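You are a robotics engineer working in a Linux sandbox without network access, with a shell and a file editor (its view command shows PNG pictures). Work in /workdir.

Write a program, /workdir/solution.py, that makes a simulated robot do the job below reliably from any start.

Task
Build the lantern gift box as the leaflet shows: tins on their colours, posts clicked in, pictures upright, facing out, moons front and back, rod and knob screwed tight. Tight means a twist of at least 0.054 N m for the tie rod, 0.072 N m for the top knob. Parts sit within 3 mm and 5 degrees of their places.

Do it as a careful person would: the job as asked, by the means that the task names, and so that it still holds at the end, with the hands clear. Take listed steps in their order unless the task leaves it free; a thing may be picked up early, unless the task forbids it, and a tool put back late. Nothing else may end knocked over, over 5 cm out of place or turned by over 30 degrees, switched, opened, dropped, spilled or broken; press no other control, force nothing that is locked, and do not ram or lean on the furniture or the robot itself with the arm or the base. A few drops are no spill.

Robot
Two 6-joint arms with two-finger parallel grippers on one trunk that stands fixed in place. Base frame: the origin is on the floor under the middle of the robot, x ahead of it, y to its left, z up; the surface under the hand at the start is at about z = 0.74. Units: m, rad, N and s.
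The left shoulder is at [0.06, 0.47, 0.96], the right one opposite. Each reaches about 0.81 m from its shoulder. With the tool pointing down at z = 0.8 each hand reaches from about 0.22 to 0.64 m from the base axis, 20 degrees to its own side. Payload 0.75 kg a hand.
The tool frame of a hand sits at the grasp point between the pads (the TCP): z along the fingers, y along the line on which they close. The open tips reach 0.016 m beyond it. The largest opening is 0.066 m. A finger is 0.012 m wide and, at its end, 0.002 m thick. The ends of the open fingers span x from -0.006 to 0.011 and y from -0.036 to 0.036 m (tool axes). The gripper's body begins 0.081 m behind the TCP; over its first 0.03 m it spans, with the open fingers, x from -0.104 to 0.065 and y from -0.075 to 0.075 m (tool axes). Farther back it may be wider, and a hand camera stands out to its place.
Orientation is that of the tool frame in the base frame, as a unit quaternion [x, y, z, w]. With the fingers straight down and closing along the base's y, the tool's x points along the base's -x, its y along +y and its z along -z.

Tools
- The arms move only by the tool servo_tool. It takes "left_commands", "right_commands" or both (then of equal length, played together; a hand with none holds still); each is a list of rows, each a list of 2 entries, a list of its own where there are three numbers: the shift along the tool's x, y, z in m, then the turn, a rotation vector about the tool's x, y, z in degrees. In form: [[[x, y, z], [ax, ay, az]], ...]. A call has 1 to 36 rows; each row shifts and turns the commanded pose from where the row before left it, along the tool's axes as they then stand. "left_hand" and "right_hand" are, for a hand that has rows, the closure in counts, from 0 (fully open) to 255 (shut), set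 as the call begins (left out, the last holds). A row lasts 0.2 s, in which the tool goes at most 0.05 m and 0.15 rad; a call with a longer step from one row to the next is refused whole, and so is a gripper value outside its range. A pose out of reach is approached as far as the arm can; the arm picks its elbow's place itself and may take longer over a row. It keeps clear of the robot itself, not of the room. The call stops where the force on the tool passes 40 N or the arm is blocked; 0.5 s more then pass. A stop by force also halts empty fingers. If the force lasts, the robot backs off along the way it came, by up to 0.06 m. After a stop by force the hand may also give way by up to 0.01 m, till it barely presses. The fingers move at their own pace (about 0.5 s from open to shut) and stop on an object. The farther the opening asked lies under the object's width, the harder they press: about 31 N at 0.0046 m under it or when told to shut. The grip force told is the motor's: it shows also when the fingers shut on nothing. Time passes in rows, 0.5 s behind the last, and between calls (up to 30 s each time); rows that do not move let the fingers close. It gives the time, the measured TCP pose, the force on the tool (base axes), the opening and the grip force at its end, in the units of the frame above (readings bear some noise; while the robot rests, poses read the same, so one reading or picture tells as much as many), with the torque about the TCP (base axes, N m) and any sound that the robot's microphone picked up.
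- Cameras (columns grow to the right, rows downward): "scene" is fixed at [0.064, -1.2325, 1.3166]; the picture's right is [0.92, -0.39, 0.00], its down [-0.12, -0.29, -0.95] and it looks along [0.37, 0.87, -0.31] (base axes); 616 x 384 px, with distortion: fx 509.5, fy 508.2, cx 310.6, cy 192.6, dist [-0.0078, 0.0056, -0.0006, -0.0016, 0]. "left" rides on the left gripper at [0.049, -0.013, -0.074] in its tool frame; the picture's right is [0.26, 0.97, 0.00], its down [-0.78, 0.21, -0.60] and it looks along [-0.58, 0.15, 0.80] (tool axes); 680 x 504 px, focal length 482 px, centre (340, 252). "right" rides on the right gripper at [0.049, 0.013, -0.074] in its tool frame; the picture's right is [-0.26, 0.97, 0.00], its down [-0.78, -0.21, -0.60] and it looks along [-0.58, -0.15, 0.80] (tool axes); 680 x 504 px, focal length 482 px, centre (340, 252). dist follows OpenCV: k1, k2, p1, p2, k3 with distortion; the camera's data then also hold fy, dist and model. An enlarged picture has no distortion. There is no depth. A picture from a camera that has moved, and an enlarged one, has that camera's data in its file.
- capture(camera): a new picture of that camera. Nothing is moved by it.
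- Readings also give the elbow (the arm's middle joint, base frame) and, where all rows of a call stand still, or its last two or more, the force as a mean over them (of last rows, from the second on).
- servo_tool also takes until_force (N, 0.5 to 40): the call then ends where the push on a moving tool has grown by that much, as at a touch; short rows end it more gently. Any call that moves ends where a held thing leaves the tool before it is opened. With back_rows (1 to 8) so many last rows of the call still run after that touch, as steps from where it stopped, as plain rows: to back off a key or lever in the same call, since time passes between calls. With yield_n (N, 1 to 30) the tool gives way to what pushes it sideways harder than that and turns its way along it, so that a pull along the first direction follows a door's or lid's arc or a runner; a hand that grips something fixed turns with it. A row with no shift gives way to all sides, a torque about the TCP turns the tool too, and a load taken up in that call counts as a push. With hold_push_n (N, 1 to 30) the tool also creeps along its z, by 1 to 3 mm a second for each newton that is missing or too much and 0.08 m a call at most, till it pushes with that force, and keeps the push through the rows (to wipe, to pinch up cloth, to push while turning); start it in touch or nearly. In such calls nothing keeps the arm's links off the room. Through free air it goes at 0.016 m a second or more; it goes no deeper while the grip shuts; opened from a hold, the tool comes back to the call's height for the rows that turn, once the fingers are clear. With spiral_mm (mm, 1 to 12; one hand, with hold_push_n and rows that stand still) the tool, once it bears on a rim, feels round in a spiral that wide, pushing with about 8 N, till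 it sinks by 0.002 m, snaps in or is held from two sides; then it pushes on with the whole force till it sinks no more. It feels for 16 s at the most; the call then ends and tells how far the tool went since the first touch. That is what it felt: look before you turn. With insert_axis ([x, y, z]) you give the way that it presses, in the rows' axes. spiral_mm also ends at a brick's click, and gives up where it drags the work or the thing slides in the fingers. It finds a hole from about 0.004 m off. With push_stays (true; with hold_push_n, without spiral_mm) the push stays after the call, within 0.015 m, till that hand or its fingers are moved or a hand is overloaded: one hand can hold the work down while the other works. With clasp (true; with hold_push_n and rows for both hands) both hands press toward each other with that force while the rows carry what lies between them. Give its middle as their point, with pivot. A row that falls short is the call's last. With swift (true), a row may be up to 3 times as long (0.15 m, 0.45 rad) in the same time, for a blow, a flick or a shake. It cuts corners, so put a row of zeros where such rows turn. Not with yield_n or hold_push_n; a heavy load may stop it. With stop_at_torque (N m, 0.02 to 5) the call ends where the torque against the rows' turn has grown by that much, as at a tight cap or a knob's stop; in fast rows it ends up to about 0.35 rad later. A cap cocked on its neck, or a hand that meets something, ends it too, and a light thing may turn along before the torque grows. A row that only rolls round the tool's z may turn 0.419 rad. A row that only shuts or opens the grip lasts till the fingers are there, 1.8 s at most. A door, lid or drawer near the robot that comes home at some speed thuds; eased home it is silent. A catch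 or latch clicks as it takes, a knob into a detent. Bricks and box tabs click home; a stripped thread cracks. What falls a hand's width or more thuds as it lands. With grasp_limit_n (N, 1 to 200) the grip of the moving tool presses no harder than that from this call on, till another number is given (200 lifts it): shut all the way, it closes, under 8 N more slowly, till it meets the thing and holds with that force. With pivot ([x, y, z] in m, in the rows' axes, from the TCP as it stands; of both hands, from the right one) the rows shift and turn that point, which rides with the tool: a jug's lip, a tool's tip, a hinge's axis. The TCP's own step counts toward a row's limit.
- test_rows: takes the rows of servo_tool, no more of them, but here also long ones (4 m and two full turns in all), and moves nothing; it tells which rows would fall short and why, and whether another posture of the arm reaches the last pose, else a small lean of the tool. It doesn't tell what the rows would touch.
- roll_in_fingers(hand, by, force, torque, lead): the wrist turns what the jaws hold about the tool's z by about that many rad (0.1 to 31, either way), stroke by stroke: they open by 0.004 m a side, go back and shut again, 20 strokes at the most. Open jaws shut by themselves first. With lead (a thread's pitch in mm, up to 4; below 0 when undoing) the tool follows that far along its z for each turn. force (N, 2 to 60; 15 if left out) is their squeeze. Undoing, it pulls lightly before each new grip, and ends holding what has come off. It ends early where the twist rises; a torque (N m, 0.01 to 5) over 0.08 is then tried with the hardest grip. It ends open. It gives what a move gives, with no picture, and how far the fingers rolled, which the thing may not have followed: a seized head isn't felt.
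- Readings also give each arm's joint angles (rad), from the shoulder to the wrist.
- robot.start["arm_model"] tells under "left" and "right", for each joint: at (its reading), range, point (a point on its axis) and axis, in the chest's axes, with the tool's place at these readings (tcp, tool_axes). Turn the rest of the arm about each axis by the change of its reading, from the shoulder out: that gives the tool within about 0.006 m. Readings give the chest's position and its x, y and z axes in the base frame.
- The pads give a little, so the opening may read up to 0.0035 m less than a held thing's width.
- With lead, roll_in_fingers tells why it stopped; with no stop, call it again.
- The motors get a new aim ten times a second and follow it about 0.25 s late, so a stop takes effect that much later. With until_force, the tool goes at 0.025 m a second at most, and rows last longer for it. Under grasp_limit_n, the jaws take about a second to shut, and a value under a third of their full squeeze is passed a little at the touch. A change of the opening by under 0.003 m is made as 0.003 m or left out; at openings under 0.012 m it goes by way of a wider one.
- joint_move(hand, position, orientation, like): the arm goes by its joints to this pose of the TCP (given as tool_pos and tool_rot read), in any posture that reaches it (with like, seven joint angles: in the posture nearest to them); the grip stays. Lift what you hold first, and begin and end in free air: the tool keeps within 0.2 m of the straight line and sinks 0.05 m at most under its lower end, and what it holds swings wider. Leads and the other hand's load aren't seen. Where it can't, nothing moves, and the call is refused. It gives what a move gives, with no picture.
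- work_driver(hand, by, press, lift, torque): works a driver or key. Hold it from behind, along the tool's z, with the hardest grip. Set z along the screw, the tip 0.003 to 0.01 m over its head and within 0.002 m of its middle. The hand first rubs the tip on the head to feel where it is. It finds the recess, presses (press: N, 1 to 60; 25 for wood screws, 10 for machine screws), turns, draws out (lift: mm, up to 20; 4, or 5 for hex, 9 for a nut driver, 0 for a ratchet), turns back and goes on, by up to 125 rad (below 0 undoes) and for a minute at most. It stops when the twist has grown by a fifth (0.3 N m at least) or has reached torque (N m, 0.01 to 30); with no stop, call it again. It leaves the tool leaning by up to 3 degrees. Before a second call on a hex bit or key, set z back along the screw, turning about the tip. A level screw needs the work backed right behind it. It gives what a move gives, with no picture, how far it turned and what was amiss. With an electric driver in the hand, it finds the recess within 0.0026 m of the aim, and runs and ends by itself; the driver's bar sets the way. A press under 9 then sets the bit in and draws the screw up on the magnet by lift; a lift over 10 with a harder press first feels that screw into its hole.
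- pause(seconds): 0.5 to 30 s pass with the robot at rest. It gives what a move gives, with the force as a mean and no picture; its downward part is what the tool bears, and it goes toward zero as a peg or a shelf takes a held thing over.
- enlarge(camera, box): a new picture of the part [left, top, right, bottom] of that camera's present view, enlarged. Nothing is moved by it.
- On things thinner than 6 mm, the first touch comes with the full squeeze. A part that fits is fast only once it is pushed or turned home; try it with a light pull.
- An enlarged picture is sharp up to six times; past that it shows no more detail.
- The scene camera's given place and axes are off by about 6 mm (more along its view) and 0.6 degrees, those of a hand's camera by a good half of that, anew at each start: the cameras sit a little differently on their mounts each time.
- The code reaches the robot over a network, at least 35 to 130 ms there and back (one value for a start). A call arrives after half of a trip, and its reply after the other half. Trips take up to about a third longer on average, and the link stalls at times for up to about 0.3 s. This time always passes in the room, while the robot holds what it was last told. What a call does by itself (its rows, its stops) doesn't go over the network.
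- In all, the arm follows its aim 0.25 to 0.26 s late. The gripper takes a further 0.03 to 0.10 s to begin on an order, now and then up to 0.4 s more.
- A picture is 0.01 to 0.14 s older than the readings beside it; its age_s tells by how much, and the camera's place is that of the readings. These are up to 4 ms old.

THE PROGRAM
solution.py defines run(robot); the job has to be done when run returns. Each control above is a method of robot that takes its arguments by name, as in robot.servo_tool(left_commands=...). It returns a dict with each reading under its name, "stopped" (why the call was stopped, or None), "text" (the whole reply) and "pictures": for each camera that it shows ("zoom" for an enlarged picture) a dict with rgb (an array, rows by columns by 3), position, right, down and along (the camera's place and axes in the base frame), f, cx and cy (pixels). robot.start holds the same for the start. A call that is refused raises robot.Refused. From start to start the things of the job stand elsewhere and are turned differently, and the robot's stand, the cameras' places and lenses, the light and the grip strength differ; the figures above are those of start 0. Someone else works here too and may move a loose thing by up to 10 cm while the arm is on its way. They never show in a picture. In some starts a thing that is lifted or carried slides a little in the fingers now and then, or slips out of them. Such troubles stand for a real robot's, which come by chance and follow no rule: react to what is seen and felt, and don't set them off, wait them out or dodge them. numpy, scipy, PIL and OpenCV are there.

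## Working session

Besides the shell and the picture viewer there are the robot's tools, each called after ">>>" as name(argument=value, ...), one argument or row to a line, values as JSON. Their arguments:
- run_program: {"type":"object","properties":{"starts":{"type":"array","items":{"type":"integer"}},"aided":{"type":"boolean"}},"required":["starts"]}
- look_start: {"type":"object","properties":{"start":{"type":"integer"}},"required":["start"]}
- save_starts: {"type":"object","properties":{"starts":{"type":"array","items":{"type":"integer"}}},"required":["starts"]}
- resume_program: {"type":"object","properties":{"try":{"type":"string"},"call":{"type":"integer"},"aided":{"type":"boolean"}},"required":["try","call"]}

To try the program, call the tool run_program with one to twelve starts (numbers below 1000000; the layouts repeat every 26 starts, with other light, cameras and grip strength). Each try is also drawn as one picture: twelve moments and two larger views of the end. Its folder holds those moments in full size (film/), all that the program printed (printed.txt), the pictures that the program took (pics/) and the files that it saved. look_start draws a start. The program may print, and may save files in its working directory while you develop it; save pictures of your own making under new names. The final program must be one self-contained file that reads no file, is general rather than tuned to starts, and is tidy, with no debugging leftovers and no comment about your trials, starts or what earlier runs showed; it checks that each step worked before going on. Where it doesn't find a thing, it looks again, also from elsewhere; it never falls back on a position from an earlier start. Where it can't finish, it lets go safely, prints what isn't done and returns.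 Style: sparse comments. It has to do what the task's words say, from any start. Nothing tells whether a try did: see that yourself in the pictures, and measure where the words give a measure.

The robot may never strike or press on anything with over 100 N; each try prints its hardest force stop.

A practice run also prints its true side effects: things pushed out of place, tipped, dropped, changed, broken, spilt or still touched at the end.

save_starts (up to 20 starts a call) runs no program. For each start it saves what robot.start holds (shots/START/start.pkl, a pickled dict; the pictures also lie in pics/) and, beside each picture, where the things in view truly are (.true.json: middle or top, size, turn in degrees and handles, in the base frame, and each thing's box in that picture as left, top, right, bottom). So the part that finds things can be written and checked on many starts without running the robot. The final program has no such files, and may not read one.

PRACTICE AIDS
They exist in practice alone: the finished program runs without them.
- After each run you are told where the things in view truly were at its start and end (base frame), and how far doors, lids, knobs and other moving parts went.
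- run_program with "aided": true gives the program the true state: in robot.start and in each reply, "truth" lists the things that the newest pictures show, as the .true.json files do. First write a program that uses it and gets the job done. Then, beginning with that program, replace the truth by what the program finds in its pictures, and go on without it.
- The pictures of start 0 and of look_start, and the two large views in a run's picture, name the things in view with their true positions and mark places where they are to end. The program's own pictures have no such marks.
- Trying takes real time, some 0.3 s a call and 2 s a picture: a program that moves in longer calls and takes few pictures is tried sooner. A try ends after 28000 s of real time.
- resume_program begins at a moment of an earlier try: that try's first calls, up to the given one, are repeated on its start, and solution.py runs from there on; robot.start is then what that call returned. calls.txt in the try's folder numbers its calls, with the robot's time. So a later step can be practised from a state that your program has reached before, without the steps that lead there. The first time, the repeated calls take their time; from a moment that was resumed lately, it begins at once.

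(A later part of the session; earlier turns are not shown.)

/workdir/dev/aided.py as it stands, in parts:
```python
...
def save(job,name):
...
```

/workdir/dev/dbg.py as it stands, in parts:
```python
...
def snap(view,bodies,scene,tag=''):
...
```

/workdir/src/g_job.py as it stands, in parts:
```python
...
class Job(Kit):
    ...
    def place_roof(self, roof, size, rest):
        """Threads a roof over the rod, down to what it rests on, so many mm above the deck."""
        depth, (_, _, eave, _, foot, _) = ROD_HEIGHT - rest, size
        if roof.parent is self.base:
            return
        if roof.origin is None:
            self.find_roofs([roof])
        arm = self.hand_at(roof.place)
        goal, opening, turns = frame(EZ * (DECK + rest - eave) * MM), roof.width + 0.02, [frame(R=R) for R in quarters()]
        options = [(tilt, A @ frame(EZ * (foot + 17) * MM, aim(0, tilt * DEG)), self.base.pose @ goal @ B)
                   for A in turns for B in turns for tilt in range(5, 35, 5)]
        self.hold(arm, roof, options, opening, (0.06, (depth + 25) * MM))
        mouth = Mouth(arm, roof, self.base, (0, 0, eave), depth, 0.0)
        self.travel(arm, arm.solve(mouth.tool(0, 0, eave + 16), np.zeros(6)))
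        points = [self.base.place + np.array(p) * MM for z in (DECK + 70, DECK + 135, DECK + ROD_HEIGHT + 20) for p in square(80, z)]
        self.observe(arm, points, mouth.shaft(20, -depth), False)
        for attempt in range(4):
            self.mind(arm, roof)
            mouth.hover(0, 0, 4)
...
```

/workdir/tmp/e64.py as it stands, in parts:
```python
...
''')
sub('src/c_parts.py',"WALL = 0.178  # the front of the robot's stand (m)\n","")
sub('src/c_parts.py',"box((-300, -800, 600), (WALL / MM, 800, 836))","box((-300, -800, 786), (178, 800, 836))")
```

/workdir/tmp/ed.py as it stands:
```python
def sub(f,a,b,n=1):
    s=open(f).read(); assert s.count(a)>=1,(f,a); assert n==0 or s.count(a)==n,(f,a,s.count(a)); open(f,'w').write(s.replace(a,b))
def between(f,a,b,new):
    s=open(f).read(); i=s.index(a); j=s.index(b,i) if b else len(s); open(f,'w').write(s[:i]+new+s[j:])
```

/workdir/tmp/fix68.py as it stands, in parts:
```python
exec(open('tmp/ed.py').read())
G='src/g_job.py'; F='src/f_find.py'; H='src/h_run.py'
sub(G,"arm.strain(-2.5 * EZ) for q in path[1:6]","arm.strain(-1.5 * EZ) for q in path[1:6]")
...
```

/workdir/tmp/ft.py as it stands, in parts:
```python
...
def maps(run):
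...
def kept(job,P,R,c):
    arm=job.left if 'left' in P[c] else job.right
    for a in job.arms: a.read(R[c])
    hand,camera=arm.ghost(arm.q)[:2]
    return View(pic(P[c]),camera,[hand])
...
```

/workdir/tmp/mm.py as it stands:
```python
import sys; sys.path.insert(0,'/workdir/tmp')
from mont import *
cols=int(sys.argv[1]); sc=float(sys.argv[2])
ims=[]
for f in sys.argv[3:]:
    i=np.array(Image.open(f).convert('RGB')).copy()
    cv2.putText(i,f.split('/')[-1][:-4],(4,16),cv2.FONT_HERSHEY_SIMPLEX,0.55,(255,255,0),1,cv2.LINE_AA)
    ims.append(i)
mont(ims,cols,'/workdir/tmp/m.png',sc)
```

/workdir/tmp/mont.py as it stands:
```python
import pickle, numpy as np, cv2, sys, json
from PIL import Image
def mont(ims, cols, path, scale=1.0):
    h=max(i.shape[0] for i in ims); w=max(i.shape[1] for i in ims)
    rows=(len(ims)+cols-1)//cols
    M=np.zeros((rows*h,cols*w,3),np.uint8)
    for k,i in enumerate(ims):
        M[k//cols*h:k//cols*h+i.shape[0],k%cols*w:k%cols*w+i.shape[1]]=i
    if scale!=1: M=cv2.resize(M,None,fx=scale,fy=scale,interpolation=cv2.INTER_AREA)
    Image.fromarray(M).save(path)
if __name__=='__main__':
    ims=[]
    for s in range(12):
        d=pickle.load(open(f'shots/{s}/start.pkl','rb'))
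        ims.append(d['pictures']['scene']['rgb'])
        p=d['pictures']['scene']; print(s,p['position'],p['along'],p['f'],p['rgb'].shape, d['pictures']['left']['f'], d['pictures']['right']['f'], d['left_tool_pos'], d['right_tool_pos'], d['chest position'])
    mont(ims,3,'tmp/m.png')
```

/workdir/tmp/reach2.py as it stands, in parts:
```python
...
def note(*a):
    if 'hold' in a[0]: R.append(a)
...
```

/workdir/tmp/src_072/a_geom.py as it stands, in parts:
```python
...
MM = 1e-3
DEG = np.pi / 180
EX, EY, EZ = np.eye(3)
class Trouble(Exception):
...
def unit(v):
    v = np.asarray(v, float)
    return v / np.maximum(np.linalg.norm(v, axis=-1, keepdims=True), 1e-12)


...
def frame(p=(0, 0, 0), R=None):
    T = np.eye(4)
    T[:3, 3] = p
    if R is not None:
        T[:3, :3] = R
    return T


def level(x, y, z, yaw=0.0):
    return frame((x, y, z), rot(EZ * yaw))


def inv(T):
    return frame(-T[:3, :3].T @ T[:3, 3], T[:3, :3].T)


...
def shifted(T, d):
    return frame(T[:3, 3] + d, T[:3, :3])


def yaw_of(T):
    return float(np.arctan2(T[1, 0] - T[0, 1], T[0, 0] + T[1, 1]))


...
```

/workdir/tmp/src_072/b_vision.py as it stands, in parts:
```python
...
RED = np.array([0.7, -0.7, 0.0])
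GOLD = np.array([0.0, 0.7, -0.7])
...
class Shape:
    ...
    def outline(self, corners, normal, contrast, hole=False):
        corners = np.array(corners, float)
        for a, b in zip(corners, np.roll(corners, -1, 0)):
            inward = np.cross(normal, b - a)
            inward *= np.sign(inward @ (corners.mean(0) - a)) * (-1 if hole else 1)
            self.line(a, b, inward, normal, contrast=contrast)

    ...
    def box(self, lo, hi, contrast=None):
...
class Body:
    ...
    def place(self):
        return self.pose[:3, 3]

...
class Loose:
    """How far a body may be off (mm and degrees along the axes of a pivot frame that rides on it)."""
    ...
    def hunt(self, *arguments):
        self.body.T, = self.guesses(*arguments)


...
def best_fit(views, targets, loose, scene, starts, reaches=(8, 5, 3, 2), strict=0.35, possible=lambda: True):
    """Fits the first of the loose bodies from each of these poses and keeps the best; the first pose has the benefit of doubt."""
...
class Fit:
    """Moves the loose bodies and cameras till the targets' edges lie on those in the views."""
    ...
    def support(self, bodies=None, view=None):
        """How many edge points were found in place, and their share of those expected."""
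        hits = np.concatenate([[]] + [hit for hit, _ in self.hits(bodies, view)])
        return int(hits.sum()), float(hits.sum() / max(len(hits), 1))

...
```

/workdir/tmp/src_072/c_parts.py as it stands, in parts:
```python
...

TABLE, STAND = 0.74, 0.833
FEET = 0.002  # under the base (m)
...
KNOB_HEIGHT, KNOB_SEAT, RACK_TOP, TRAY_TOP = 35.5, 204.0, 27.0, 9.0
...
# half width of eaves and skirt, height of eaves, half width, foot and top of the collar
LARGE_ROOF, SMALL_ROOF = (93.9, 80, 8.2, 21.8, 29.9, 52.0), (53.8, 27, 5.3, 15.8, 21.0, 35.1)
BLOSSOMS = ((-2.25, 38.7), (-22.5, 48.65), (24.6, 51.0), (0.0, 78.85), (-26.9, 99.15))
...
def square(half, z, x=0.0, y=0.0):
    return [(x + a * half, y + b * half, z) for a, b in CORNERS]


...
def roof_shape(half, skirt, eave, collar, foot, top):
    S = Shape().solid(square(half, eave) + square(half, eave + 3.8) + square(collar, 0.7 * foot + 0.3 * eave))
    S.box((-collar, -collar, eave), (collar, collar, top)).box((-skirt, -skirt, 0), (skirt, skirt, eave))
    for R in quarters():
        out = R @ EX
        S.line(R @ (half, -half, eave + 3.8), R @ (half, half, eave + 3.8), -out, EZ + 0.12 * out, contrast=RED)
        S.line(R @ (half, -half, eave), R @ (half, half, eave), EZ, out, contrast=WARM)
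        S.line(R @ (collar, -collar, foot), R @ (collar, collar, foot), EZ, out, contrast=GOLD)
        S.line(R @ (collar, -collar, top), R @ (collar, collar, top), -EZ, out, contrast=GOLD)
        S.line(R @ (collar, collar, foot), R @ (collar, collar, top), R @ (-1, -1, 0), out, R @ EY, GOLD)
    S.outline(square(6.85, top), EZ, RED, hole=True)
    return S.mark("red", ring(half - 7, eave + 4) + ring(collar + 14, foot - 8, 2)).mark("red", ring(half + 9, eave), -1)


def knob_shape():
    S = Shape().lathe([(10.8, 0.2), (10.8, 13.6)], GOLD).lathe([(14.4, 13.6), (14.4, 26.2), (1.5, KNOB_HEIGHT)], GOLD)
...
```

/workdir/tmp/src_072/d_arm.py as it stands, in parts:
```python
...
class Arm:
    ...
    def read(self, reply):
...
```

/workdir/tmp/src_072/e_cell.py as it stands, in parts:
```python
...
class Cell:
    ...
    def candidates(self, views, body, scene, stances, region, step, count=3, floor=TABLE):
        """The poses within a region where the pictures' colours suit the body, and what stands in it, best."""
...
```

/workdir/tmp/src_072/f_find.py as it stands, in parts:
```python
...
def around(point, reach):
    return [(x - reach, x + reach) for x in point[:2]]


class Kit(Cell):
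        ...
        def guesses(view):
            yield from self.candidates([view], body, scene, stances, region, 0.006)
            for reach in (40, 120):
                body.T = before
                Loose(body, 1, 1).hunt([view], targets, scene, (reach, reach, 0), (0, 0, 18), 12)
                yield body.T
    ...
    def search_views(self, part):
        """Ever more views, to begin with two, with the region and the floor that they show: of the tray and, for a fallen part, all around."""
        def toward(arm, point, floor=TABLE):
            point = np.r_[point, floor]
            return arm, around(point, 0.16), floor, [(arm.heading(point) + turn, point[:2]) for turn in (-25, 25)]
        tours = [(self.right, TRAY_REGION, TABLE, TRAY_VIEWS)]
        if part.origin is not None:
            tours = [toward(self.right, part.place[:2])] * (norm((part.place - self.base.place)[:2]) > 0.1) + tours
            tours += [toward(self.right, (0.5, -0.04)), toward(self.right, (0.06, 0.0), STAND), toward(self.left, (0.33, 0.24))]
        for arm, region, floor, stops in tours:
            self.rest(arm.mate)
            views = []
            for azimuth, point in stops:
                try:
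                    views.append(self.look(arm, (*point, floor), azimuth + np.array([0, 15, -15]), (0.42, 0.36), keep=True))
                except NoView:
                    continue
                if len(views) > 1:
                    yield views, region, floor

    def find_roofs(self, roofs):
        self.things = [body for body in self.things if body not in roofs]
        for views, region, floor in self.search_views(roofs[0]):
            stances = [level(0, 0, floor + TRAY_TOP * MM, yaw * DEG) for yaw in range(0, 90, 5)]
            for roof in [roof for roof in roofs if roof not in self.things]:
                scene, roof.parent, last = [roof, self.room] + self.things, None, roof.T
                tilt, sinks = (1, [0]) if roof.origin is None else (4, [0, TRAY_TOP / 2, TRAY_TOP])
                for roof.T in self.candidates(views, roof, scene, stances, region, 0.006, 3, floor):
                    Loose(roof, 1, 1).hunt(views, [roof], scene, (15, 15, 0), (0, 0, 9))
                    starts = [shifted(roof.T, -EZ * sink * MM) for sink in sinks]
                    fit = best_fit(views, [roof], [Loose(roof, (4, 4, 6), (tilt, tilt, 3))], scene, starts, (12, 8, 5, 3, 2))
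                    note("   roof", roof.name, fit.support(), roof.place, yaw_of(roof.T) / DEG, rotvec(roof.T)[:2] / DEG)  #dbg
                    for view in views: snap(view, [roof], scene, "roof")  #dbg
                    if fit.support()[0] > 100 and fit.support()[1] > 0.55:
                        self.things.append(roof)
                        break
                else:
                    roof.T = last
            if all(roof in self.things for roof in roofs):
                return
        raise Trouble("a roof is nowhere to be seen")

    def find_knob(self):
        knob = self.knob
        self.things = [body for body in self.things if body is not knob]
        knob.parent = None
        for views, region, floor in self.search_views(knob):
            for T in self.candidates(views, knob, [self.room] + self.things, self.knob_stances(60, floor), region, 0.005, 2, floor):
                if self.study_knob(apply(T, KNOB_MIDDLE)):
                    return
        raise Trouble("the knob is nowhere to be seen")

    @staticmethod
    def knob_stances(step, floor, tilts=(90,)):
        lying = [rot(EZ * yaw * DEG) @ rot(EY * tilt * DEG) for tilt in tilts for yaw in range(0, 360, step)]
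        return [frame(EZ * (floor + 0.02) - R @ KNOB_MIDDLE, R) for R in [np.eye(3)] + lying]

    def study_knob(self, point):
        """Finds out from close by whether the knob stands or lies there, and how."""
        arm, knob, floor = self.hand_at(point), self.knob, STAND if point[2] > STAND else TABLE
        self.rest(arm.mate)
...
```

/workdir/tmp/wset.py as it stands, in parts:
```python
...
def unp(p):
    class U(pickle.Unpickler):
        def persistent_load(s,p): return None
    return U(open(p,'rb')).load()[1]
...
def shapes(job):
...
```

View /workdir/tmp/m.png

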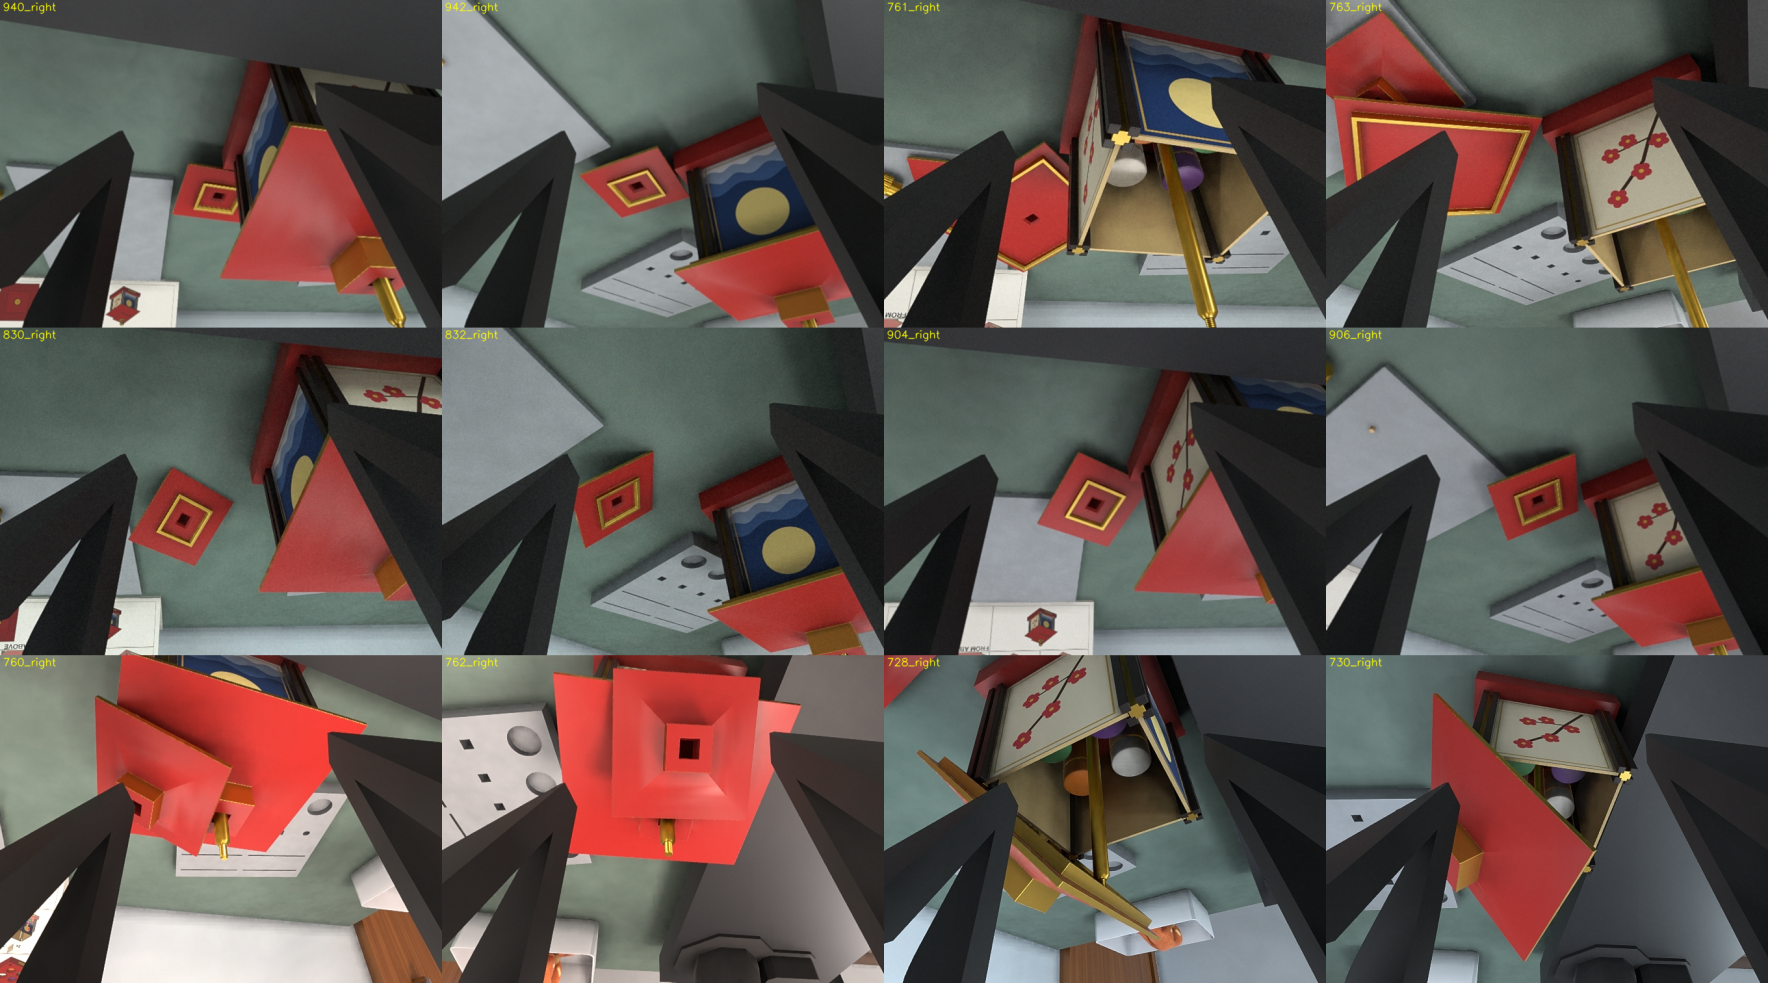

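```bash
cd /workdir; cat > tmp/p1.py <<'EOF'
exec(open('tmp/ed.py').read())
sub('src/c_parts.py','''    S.outline(square(6.85, top), EZ, RED, hole=True)
''','''    S.outline(square(6.85, top), EZ, RED, hole=True)
    S.outline(square(half, eave), -EZ, RED)
    S.outline(square(skirt, 0), -EZ, GOLD)
    S.outline(square(skirt - 4, 0), -EZ, GOLD, hole=True)
''',1)
sub('src/c_parts.py','TABLE, STAND = 0.74, 0.833','TABLE, STAND, BOX_TOP = 0.74, 0.833, 0.925',1)
between('src/f_find.py','    def find_roofs(self, roofs):','    def find_knob(self):','''    def find_roofs(self, roofs):
        self.things = [body for body in self.things if body not in roofs]
        for views, region, floor in self.search_views(roofs[0]):
            for roof in [roof for roof in roofs if roof not in self.things]:
                scene, roof.parent, last = [roof, self.room] + self.things, None, roof.T
                for starts in self.roof_poses(views, roof, scene, region, floor):
                    loose = Loose(roof, (4, 4, 6), (1, 1, 3) if len(starts) == 1 else 8, frame(roof.shape.core))
                    fit = best_fit(views, [roof], [loose], scene, starts, (16, 12, 8, 5, 3, 2))
                    note("   roof", roof.name, fit.support(), roof.middle, yaw_of(roof.T) / DEG, roof.T[:3, 2], sorted(fit.fits)[::-1][:6])  #dbg
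                    for view in views: snap(view, [roof], scene, "roof")  #dbg
                    if fit.support()[0] > 100 and fit.support()[1] > 0.55:
                        self.things.append(roof)
                        break
                else:
                    roof.T = last
            if all(roof in self.things for roof in roofs):
                return
        raise Trouble("a roof is nowhere to be seen")

    def roof_poses(self, views, roof, scene, region, floor):
        """Sets of poses from which to fit a roof: level on the tray or, if it has fallen, either way up or perched on the box."""
        core = frame(roof.shape.core)

        def near(point, R):
            roof.T = frame(point, R) @ inv(core)
            return Loose(roof, 1, 1, core @ frame(R=R.T)).guesses(views, [roof], scene, (24, 24, 0), (0, 0, 12), 5)[0]

        def tilted(*angles):
            return Rotation.from_euler("ZYZ", list(itertools.product(*angles)), True).as_matrix()
        if floor == BOX_TOP:
            yield [near(np.r_[self.base.place[:2] + 0.075 * unit(R[:2, 2]), floor], R) for R in tilted(range(0, 360, 30), (14, 48), (0, 30, 60))]
            return
        stances = [level(0, 0, floor + TRAY_TOP * MM, yaw * DEG) for yaw in range(0, 90, 5)]
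        for roof.T in self.candidates(views, roof, scene, stances, region, 0.006, 3, floor):
            Loose(roof, 1, 1).hunt(views, [roof], scene, (15, 15, 0), (0, 0, 9))
            starts, (x, y, _) = [roof.T], roof.place
            if roof.origin is not None:
                starts += [shifted(roof.T, -EZ * sink * MM) for sink in (TRAY_TOP / 2, TRAY_TOP)]
                starts += [near((x, y, floor + 0.003 - ((roof.shape.skin - roof.shape.core) @ R[2]).min()), R)
                           for R in [*tilted(range(0, 360, 20), (147, 163), [0]), *tilted(range(0, 90, 18), [180], [0])]]
            yield starts

''')
sub('src/f_find.py','''            tours += [toward(self.right, (0.5, -0.04))''','''            tours = [toward(self.right, self.base.place[:2], BOX_TOP)] * (part in self.roofs) + tours
            tours += [toward(self.right, (0.5, -0.04))''',1)
EOF
python tmp/p1.py; python build.py dev/aided.py dev/full.py; cat tmp/wset.py | head -50; grep -E "lantern base|roof" /dev/null; for s in 140 141 142 144 145 147 148 149; do ls runs/071_start$s/fail*; done
```

```text
# cases of watch() rebuilt from a run's log, trace and pictures
import os; os.environ['OMP_NUM_THREADS']=os.environ['OPENBLAS_NUM_THREADS']='1'
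import sys,re,glob,json,pickle,time,copy
os.makedirs('/workdir/tmp/w%d'%os.getpid(),exist_ok=True); os.chdir('/workdir/tmp/w%d'%os.getpid())
exec(compile(open(os.environ.get('SOL','/workdir/solution.py')).read(),'/workdir/solution.py','exec'))
cv2.setNumThreads(1)
import builtins; builtins.CLASSES=globals()
from PIL import Image
def unp(p):
    class U(pickle.Unpickler):
        def persistent_load(s,p): return None
    return U(open(p,'rb')).load()[1]
SH={}
def shapes(job):
    for b in job.things+[job.knob]:
        if b.name not in SH:
            SH[b.name]={'post':post_shape,'rod':rod_shape,'base':base_shape,'knob':knob_shape,'tin':tin_shape,'panel':panel_shape,'rack':rack_shape,
                'large roof':lambda:roof_shape(*LARGE_ROOF),'small roof':lambda:roof_shape(*SMALL_ROOF)}[b.name]()
        b.shape=SH[b.name]
    for k in('moon','blossoms'):
        if k not in SH: SH[k]=panel_shape(k)
    for b in job.panels: b.shape=SH['moon' if b in job.moons else 'blossoms']
def part_of(job,K):
    return (job.tins+job.posts+[job.rod]+[job.panels[i] for i in (1,0,3,2)]+job.roofs+[job.knob])[K-4]
def pic(f):
    j=json.load(open(f[:-3]+'json')); j['rgb']=np.array(Image.open(f).convert('RGB')); return j
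def cases(run,names=None,every=1,only=None):
    d='/workdir/runs/'+run+'/'
    calls=[l.split()[3] for l in open(d+'calls.txt') if l[0].isdigit()]
    nums=[int(l.split()[0]) for l in open(d+'calls.txt') if l[0].isdigit()]
    files=sorted((f for f in glob.glob(d+'pics/*.png') if not os.path.basename(f).startswith('000_')),key=lambda f:int(os.path.basename(f).split('_')[0]))
    T=pickle.load(open(d+'trace.pkl','rb')); P={}; R={}; i=k=0
    for n,c in zip(nums,calls):
        if c=='capture': P[n]=files[k]; k+=1; R[n]=T[i-1][3] if i else None
        else: i+=1
    K=None; cnt=0
    for l in open(d+'log.txt'):
        w=l.split()
        if len(w)>2 and w[1]=='STEP': K=int(w[2]); job=None; dB=np.eye(4); dP=np.eye(4)
        if len(w)>2 and w[1]=='watch':
            c=int(w[0][1:-1]); m=re.findall(r'\[([^\[\]]*)\]',l)
            dB=dB@twist(np.array(m[-1].split(),float)*spread(1,1))
            dp=twist(np.array(m[-2].split(),float)*spread(1,1))
            cnt+=1
            if (names and not any(n in l.split('[')[1] for n in names)) or cnt%every or (only and c not in only): continue
            if job is None:
                job=unp(d+f'step{K}.pkl'); B0=job.base.T.copy(); shapes(job); part=part_of(job,K)
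                if os.path.exists(d+f'step{K+1}.pkl'):
                    j2=unp(d+f'step{K+1}.pkl'); part.grip,part.goal=part_of(j2,K).grip,part_of(j2,K).goal
                    if j2.rack is not None: job.rack.T=j2.rack.T
runs/071_start140/fail17.pkl
runs/071_start141/fail18.pkl
runs/071_start142/fail18.pkl
runs/071_start144/fail18.pkl
runs/071_start145/fail18.pkl
runs/071_start147/fail18.pkl
runs/071_start148/fail18.pkl
runs/071_start149/fail17.pkl
```

```bash
cd /workdir; cat > tmp/rt.py <<'EOF'
exec(open('/workdir/tmp/ft.py').read().split("if __name__")[0])
note=print
run,K=sys.argv[1],int(sys.argv[2]); job=unp(f'/workdir/runs/{run}/fail{K}.pkl')
roof=job.roofs[K-17]
if roof not in job.things: job.things.append(roof)
shapes(job)
P,R=maps(run)
vs=[kept(job,P,R,int(c)) for c in sys.argv[3:5]]
floor=float(sys.argv[5]); pt=np.array(list(map(float,sys.argv[6:8])))
job.search_views=lambda part:[(vs,around(pt,.16),floor)]
t=time.time()
try: job.find_roofs([roof])
except Trouble as e: print(e)
print(run,time.time()-t)
for n,f in enumerate(sorted(glob.glob('s*roof.jpg'))[-2:]): os.rename(f,f'/workdir/tmp/r{run[-3:]}_{n}.jpg')
EOF
(python tmp/rt.py 071_start148 18 878 880 0.74 0.38 -0.08 > tmp/o1 2>&1 & python tmp/rt.py 071_start149 17 700 702 0.74 0.4 -0.02 > tmp/o2 2>&1 & python tmp/rt.py 071_start141 18 768 770 0.74 0.4 -0.12 > tmp/o3 2>&1 &  python tmp/rt.py 071_start147 18 840 842 0.74 0.39 -0.13 > tmp/o4 2>&1 & python tmp/rt.py 071_start142 18 701 703 0.925 0.28 0 > tmp/o5 2>&1 & python tmp/rt.py 071_start140 17 670 672 0.925 0.28 0 > tmp/o6 2>&1 & python tmp/rt.py 071_start145 18 790 792 0.74 0.39 -0.11 > tmp/o7 2>&1; wait); cat tmp/o[1-7] | cut -c1-220; python tmp/mm.py 4 0.65 tmp/r1{48,49,41,47,42,40,45}_?.jpg
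```

```text
   candidate small roof 0.37 [ 0.44 -0.07  0.75] 85
   roof small roof (217, 0.41254752851711024) [ 0.42 -0.08  0.76] 22.74557188675842 [ 0.01 -0.   -1.  ] [1.6, 1.3, 1.1, 1.1, 1.0, 1.0]
   candidate small roof 0.28 [ 0.44 -0.09  0.75] 85
   roof small roof (220, 0.5774278215223098) [ 0.42 -0.08  0.78] 84.03503600287962 [-0. -0.  1.] [2.7, 2.4, 1.1, 1.1, 1.1, 1.0]
071_start148 71.14278364181519
   candidate large roof 0.27 [ 0.48 -0.08  0.75] 80
   roof large roof (307, 0.39766839378238344) [ 0.49 -0.11  0.77] -40.49878195945845 [ 0.15 -0.15 -0.98] [1.5, 1.2, 0.4, -0.1, -0.1, -0.2]
   candidate large roof 0.26 [ 0.53 -0.09  0.75] 40
   roof large roof (247, 0.36005830903790087) [ 0.51 -0.09  0.77] -49.1906886108568 [ 0.14 -0.16 -0.98] [0.9, 0.8, 0.2, -0.1, -0.1, -0.2]
   candidate large roof 0.25 [ 0.55 -0.08  0.75] 55
   roof large roof (141, 0.3884297520661157) [ 0.53 -0.08  0.77] 42.55530875317836 [-0.13  0.16  0.98] [1.3, 0.8, 0.4, 0.0, -0.2, -0.4]
a roof is nowhere to be seen
071_start149 96.99142932891846
   candidate small roof 0.37 [ 0.43 -0.16  0.75] 50
   roof small roof (285, 0.45746388443017655) [ 0.44 -0.17  0.76] -36.09814501231769 [ 0.47 -0.34 -0.81] [2.2, 2.2, 2.2, 2.2, 2.2, 2.1]
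   candidate small roof 0.36 [ 0.45 -0.16  0.75] 65
   roof small roof (285, 0.4567307692307692) [ 0.44 -0.17  0.76] -36.13728409919135 [ 0.47 -0.34 -0.81] [2.2, 2.2, 2.2, 2.2, 2.2, 2.2]
   candidate small roof 0.32 [ 0.49 -0.17  0.75] 70
   roof small roof (84, 0.24489795918367346) [ 0.48 -0.17  0.77] 70.70157280332764 [-0.26 -0.15  0.96] [0.0, -0.3, -0.5, -0.5, -0.6, -0.7]
a roof is nowhere to be seen
071_start141 98.07214403152466
   candidate small roof 0.44 [ 0.39 -0.12  0.75] 85
   roof small roof (222, 0.3557692307692308) [ 0.39 -0.14  0.76] 61.87658660782508 [ 0.29 -0.15 -0.94] [1.6, 1.6, 1.5, 1.4, 1.3, 1.3]
   candidate small roof 0.39 [ 0.4  -0.13  0.75] 70
   roof small roof (250, 0.39556962025316456) [ 0.39 -0.14  0.76] 62.290113272449474 [ 0.3  -0.15 -0.94] [2.1, 1.7, 1.6, 1.6, 1.5, 1.4]
   candidate small roof 0.35 [ 0.43 -0.13  0.75] 65
   roof small roof (228, 0.36538461538461536) [ 0.4  -0.14  0.76] -22.86191181097154 [ 0.27 -0.12 -0.95] [1.1, -0.8, -0.8, -1.0, -1.0, -1.1]
a roof is nowhere to be seen
071_start147 100.89629411697388
   roof small roof (481, 0.7963576158940397) [ 0.28 -0.06  0.94] -84.26173006672992 [ 0.04 -0.49  0.87] [6.3, -0.1, -0.5, -0.9, -1.1, -1.2]
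071_start142 63.62224364280701
   roof large roof (180, 0.30927835051546393) [0.34 0.02 0.93] -6.642106755780993 [ 0.75 -0.03  0.66] [1.0, -0.8, -1.1, -1.3, -1.4, -1.5]
a roof is nowhere to be seen
071_start140 73.83857703208923
   candidate small roof 0.56 [ 0.4  -0.14  0.75] 15
   roof small roof (244, 0.3658170914542729) [ 0.39 -0.15  0.76] 172.96039315555106 [-0.02  0.01 -1.  ] [1.2, 1.2, 1.1, 1.1, 1.1, 1.1]
   candidate small roof 0.31 [ 0.39 -0.14  0.75] 0
   roof small roof (176, 0.38177874186550975) [ 0.39 -0.15  0.77] 12.881927932063835 [ 0.04 -0.    1.  ] [1.2, 1.1, 1.1, 1.1, 1.1, 1.1]
   candidate small roof 0.28 [ 0.41 -0.16  0.75] 15
   roof small roof (177, 0.375) [ 0.4  -0.15  0.78] 11.827246646241102 [-0.01 -0.    1.  ] [1.3, 1.2, 1.1, 1.1, 1.1, 1.1]
a roof is nowhere to be seen
071_start145 102.41167068481445
```

View /workdir/tmp/m.png

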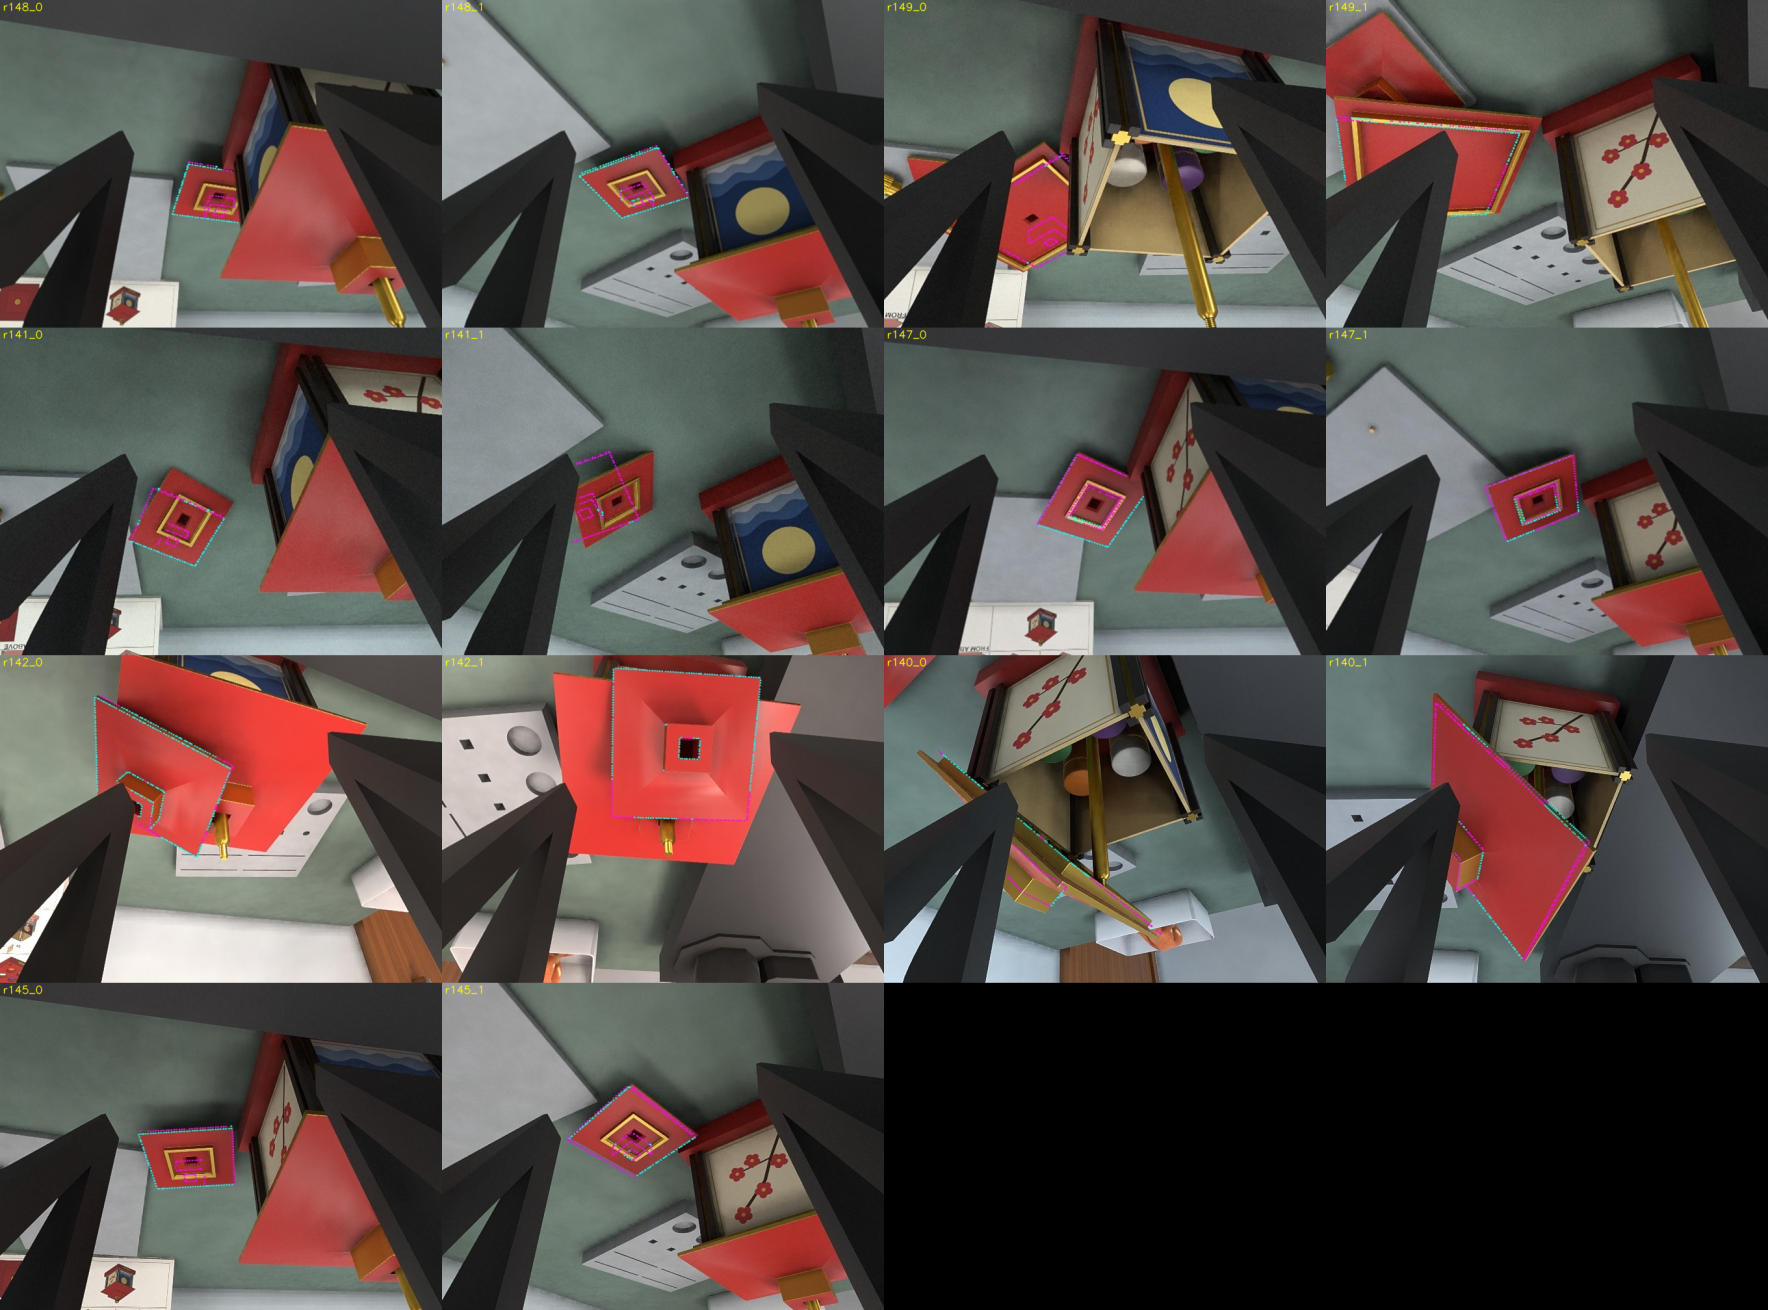

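```bash
cd /workdir; nproc; python - <<'EOF'
exec(open('/workdir/tmp/ft.py').read().split("if __name__")[0])
out=[]
for run,c,box in (('071_start145',790,(200,205,380,335)),('071_start141',768,(190,205,370,375)),('071_start149',702,(0,130,350,340)),('071_start148',899,(0,0,680,504))):
    P,R=maps(run); im=Image.open(P[c]).convert('RGB').crop(box); s=820/im.size[0]
    out.append(np.array(im.resize((820,int(im.size[1]*s)),Image.BICUBIC)))
W=Image.new('RGB',(1640,1400))
for i,o in enumerate(out): W.paste(Image.fromarray(o),((i%2)*820,(i//2)*780))
W.save('/workdir/tmp/m.png')
EOF
```

```text
2
```

View /workdir/tmp/m.png

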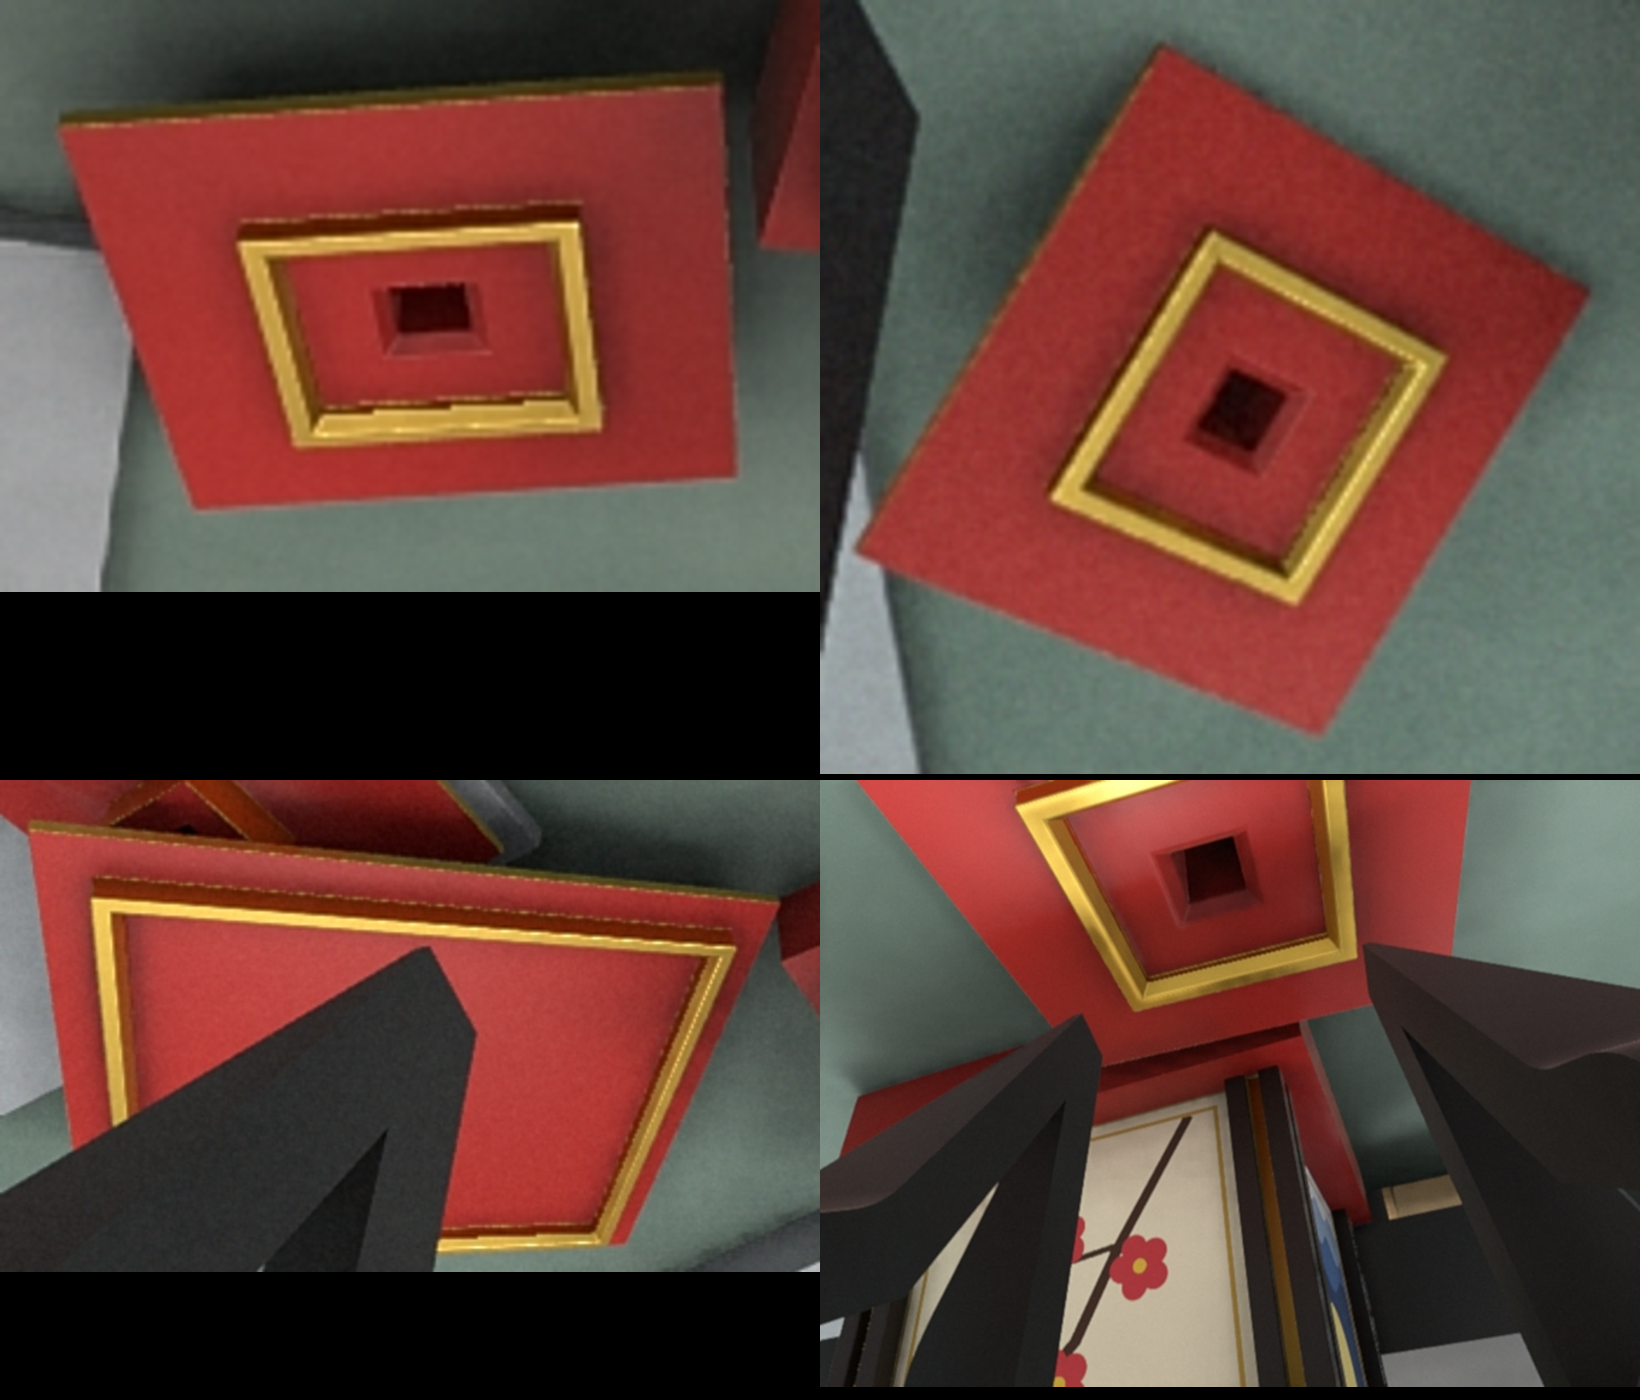

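```bash
cd /workdir; cat > tmp/p1.py <<'EOF'
exec(open('tmp/ed.py').read())
sub('src/c_parts.py','''    S.outline(square(skirt - 4, 0), -EZ, GOLD, hole=True)
''','',1)
sub('src/c_parts.py','(93.9, 80, 8.2,','(93.9, 81.2, 8.2,',1)
sub('src/c_parts.py','(53.8, 27, 5.3,','(53.8, 28.9, 5.3,',1)
sub('src/f_find.py','''                    loose = Loose(roof, (4, 4, 6), (1, 1, 3) if len(starts) == 1 else 8, frame(roof.shape.core))
                    fit = best_fit(views, [roof], [loose], scene, starts, (16, 12, 8, 5, 3, 2))
''','''                    if roof.origin is None:
                        fit = Fit(views, [roof], [Loose(roof, (4, 4, 6), (1, 1, 3))], scene, (12, 8, 5, 3, 2))
                    else:
                        loose = [Loose(roof, 8, 10, frame(roof.shape.core)), Loose(views[-1].camera, 1.5, 0.3)]
                        fit = best_fit(views, [roof], loose, scene, starts, (16, 12, 8, 5, 3, 2))
''',1)
sub('src/f_find.py','sorted(fit.fits)[::-1][:6])','sorted(getattr(fit,"fits",[]))[::-1][:6])',1)
EOF
python tmp/p1.py; python build.py dev/aided.py dev/full.py
cat > tmp/rall.sh <<'EOF'
(python tmp/rt.py 071_start148 18 878 880 0.74 0.38 -0.08; python tmp/rt.py 071_start149 17 700 702 0.74 0.4 -0.02 ; python tmp/rt.py 071_start141 18 768 770 0.74 0.4 -0.12 ; python tmp/rt.py 071_start142 18 701 703 0.925 0.28 0 ) > tmp/o1 2>&1 &
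(python tmp/rt.py 071_start147 18 840 842 0.74 0.39 -0.13 ; python tmp/rt.py 071_start140 17 670 672 0.925 0.28 0 ; python tmp/rt.py 071_start145 18 790 792 0.74 0.39 -0.11) > tmp/o2 2>&1; wait
cat tmp/o[12] | cut -c1-220; python tmp/mm.py 4 0.65 tmp/r1{48,49,41,47,42,40,45}_?.jpg
EOF
bash tmp/rall.sh
```

```text
   candidate small roof 0.37 [ 0.44 -0.07  0.75] 85
   roof small roof (289, 0.655328798185941) [ 0.42 -0.08  0.76] -113.66995813192104 [ 0. -0. -1.] [3.9, 3.9, 3.9, 3.9, 3.9, 3.9]
071_start148 10.142936706542969
   candidate large roof 0.27 [ 0.48 -0.08  0.75] 80
   roof large roof (308, 0.5789473684210527) [ 0.49 -0.1   0.77] -46.25556934386305 [ 0.14 -0.15 -0.98] [3.2, 3.2, 1.4, 1.1, 0.7, 0.5]
071_start149 10.50809359550476
   candidate small roof 0.37 [ 0.43 -0.16  0.75] 50
   roof small roof (381, 0.7514792899408284) [ 0.44 -0.17  0.76] -125.69034003674547 [ 0.46 -0.34 -0.82] [5.7, 5.6, 5.6, 5.5, 5.5, 5.5]
071_start141 10.002755403518677
   roof small roof (497, 0.8367003367003367) [ 0.28 -0.06  0.94] -84.33007378059725 [ 0.04 -0.49  0.87] [6.5, 6.4, 6.2, 0.1, -0.5, -0.8]
071_start142 18.528203010559082
   candidate small roof 0.44 [ 0.39 -0.12  0.75] 85
   roof small roof (408, 0.7861271676300579) [ 0.39 -0.14  0.76] -25.80622900705923 [ 0.29 -0.15 -0.94] [5.8, 5.7, 5.7, 5.7, 5.7, 5.7]
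071_start147 11.784525156021118
   roof large roof (517, 0.8003095975232198) [0.34 0.01 0.94] -7.931000090236174 [0.75 0.   0.66] [4.2, -0.8, -0.9, -0.9, -0.9, -1.2]
071_start140 20.405006170272827
   candidate small roof 0.56 [ 0.4  -0.14  0.75] 15
   roof small roof (428, 0.781021897810219) [ 0.39 -0.15  0.76] -145.18416330946852 [-0.  0. -1.] [5.5, 5.5, 5.5, 5.5, 5.5, 5.5]
071_start145 11.113454580307007
```

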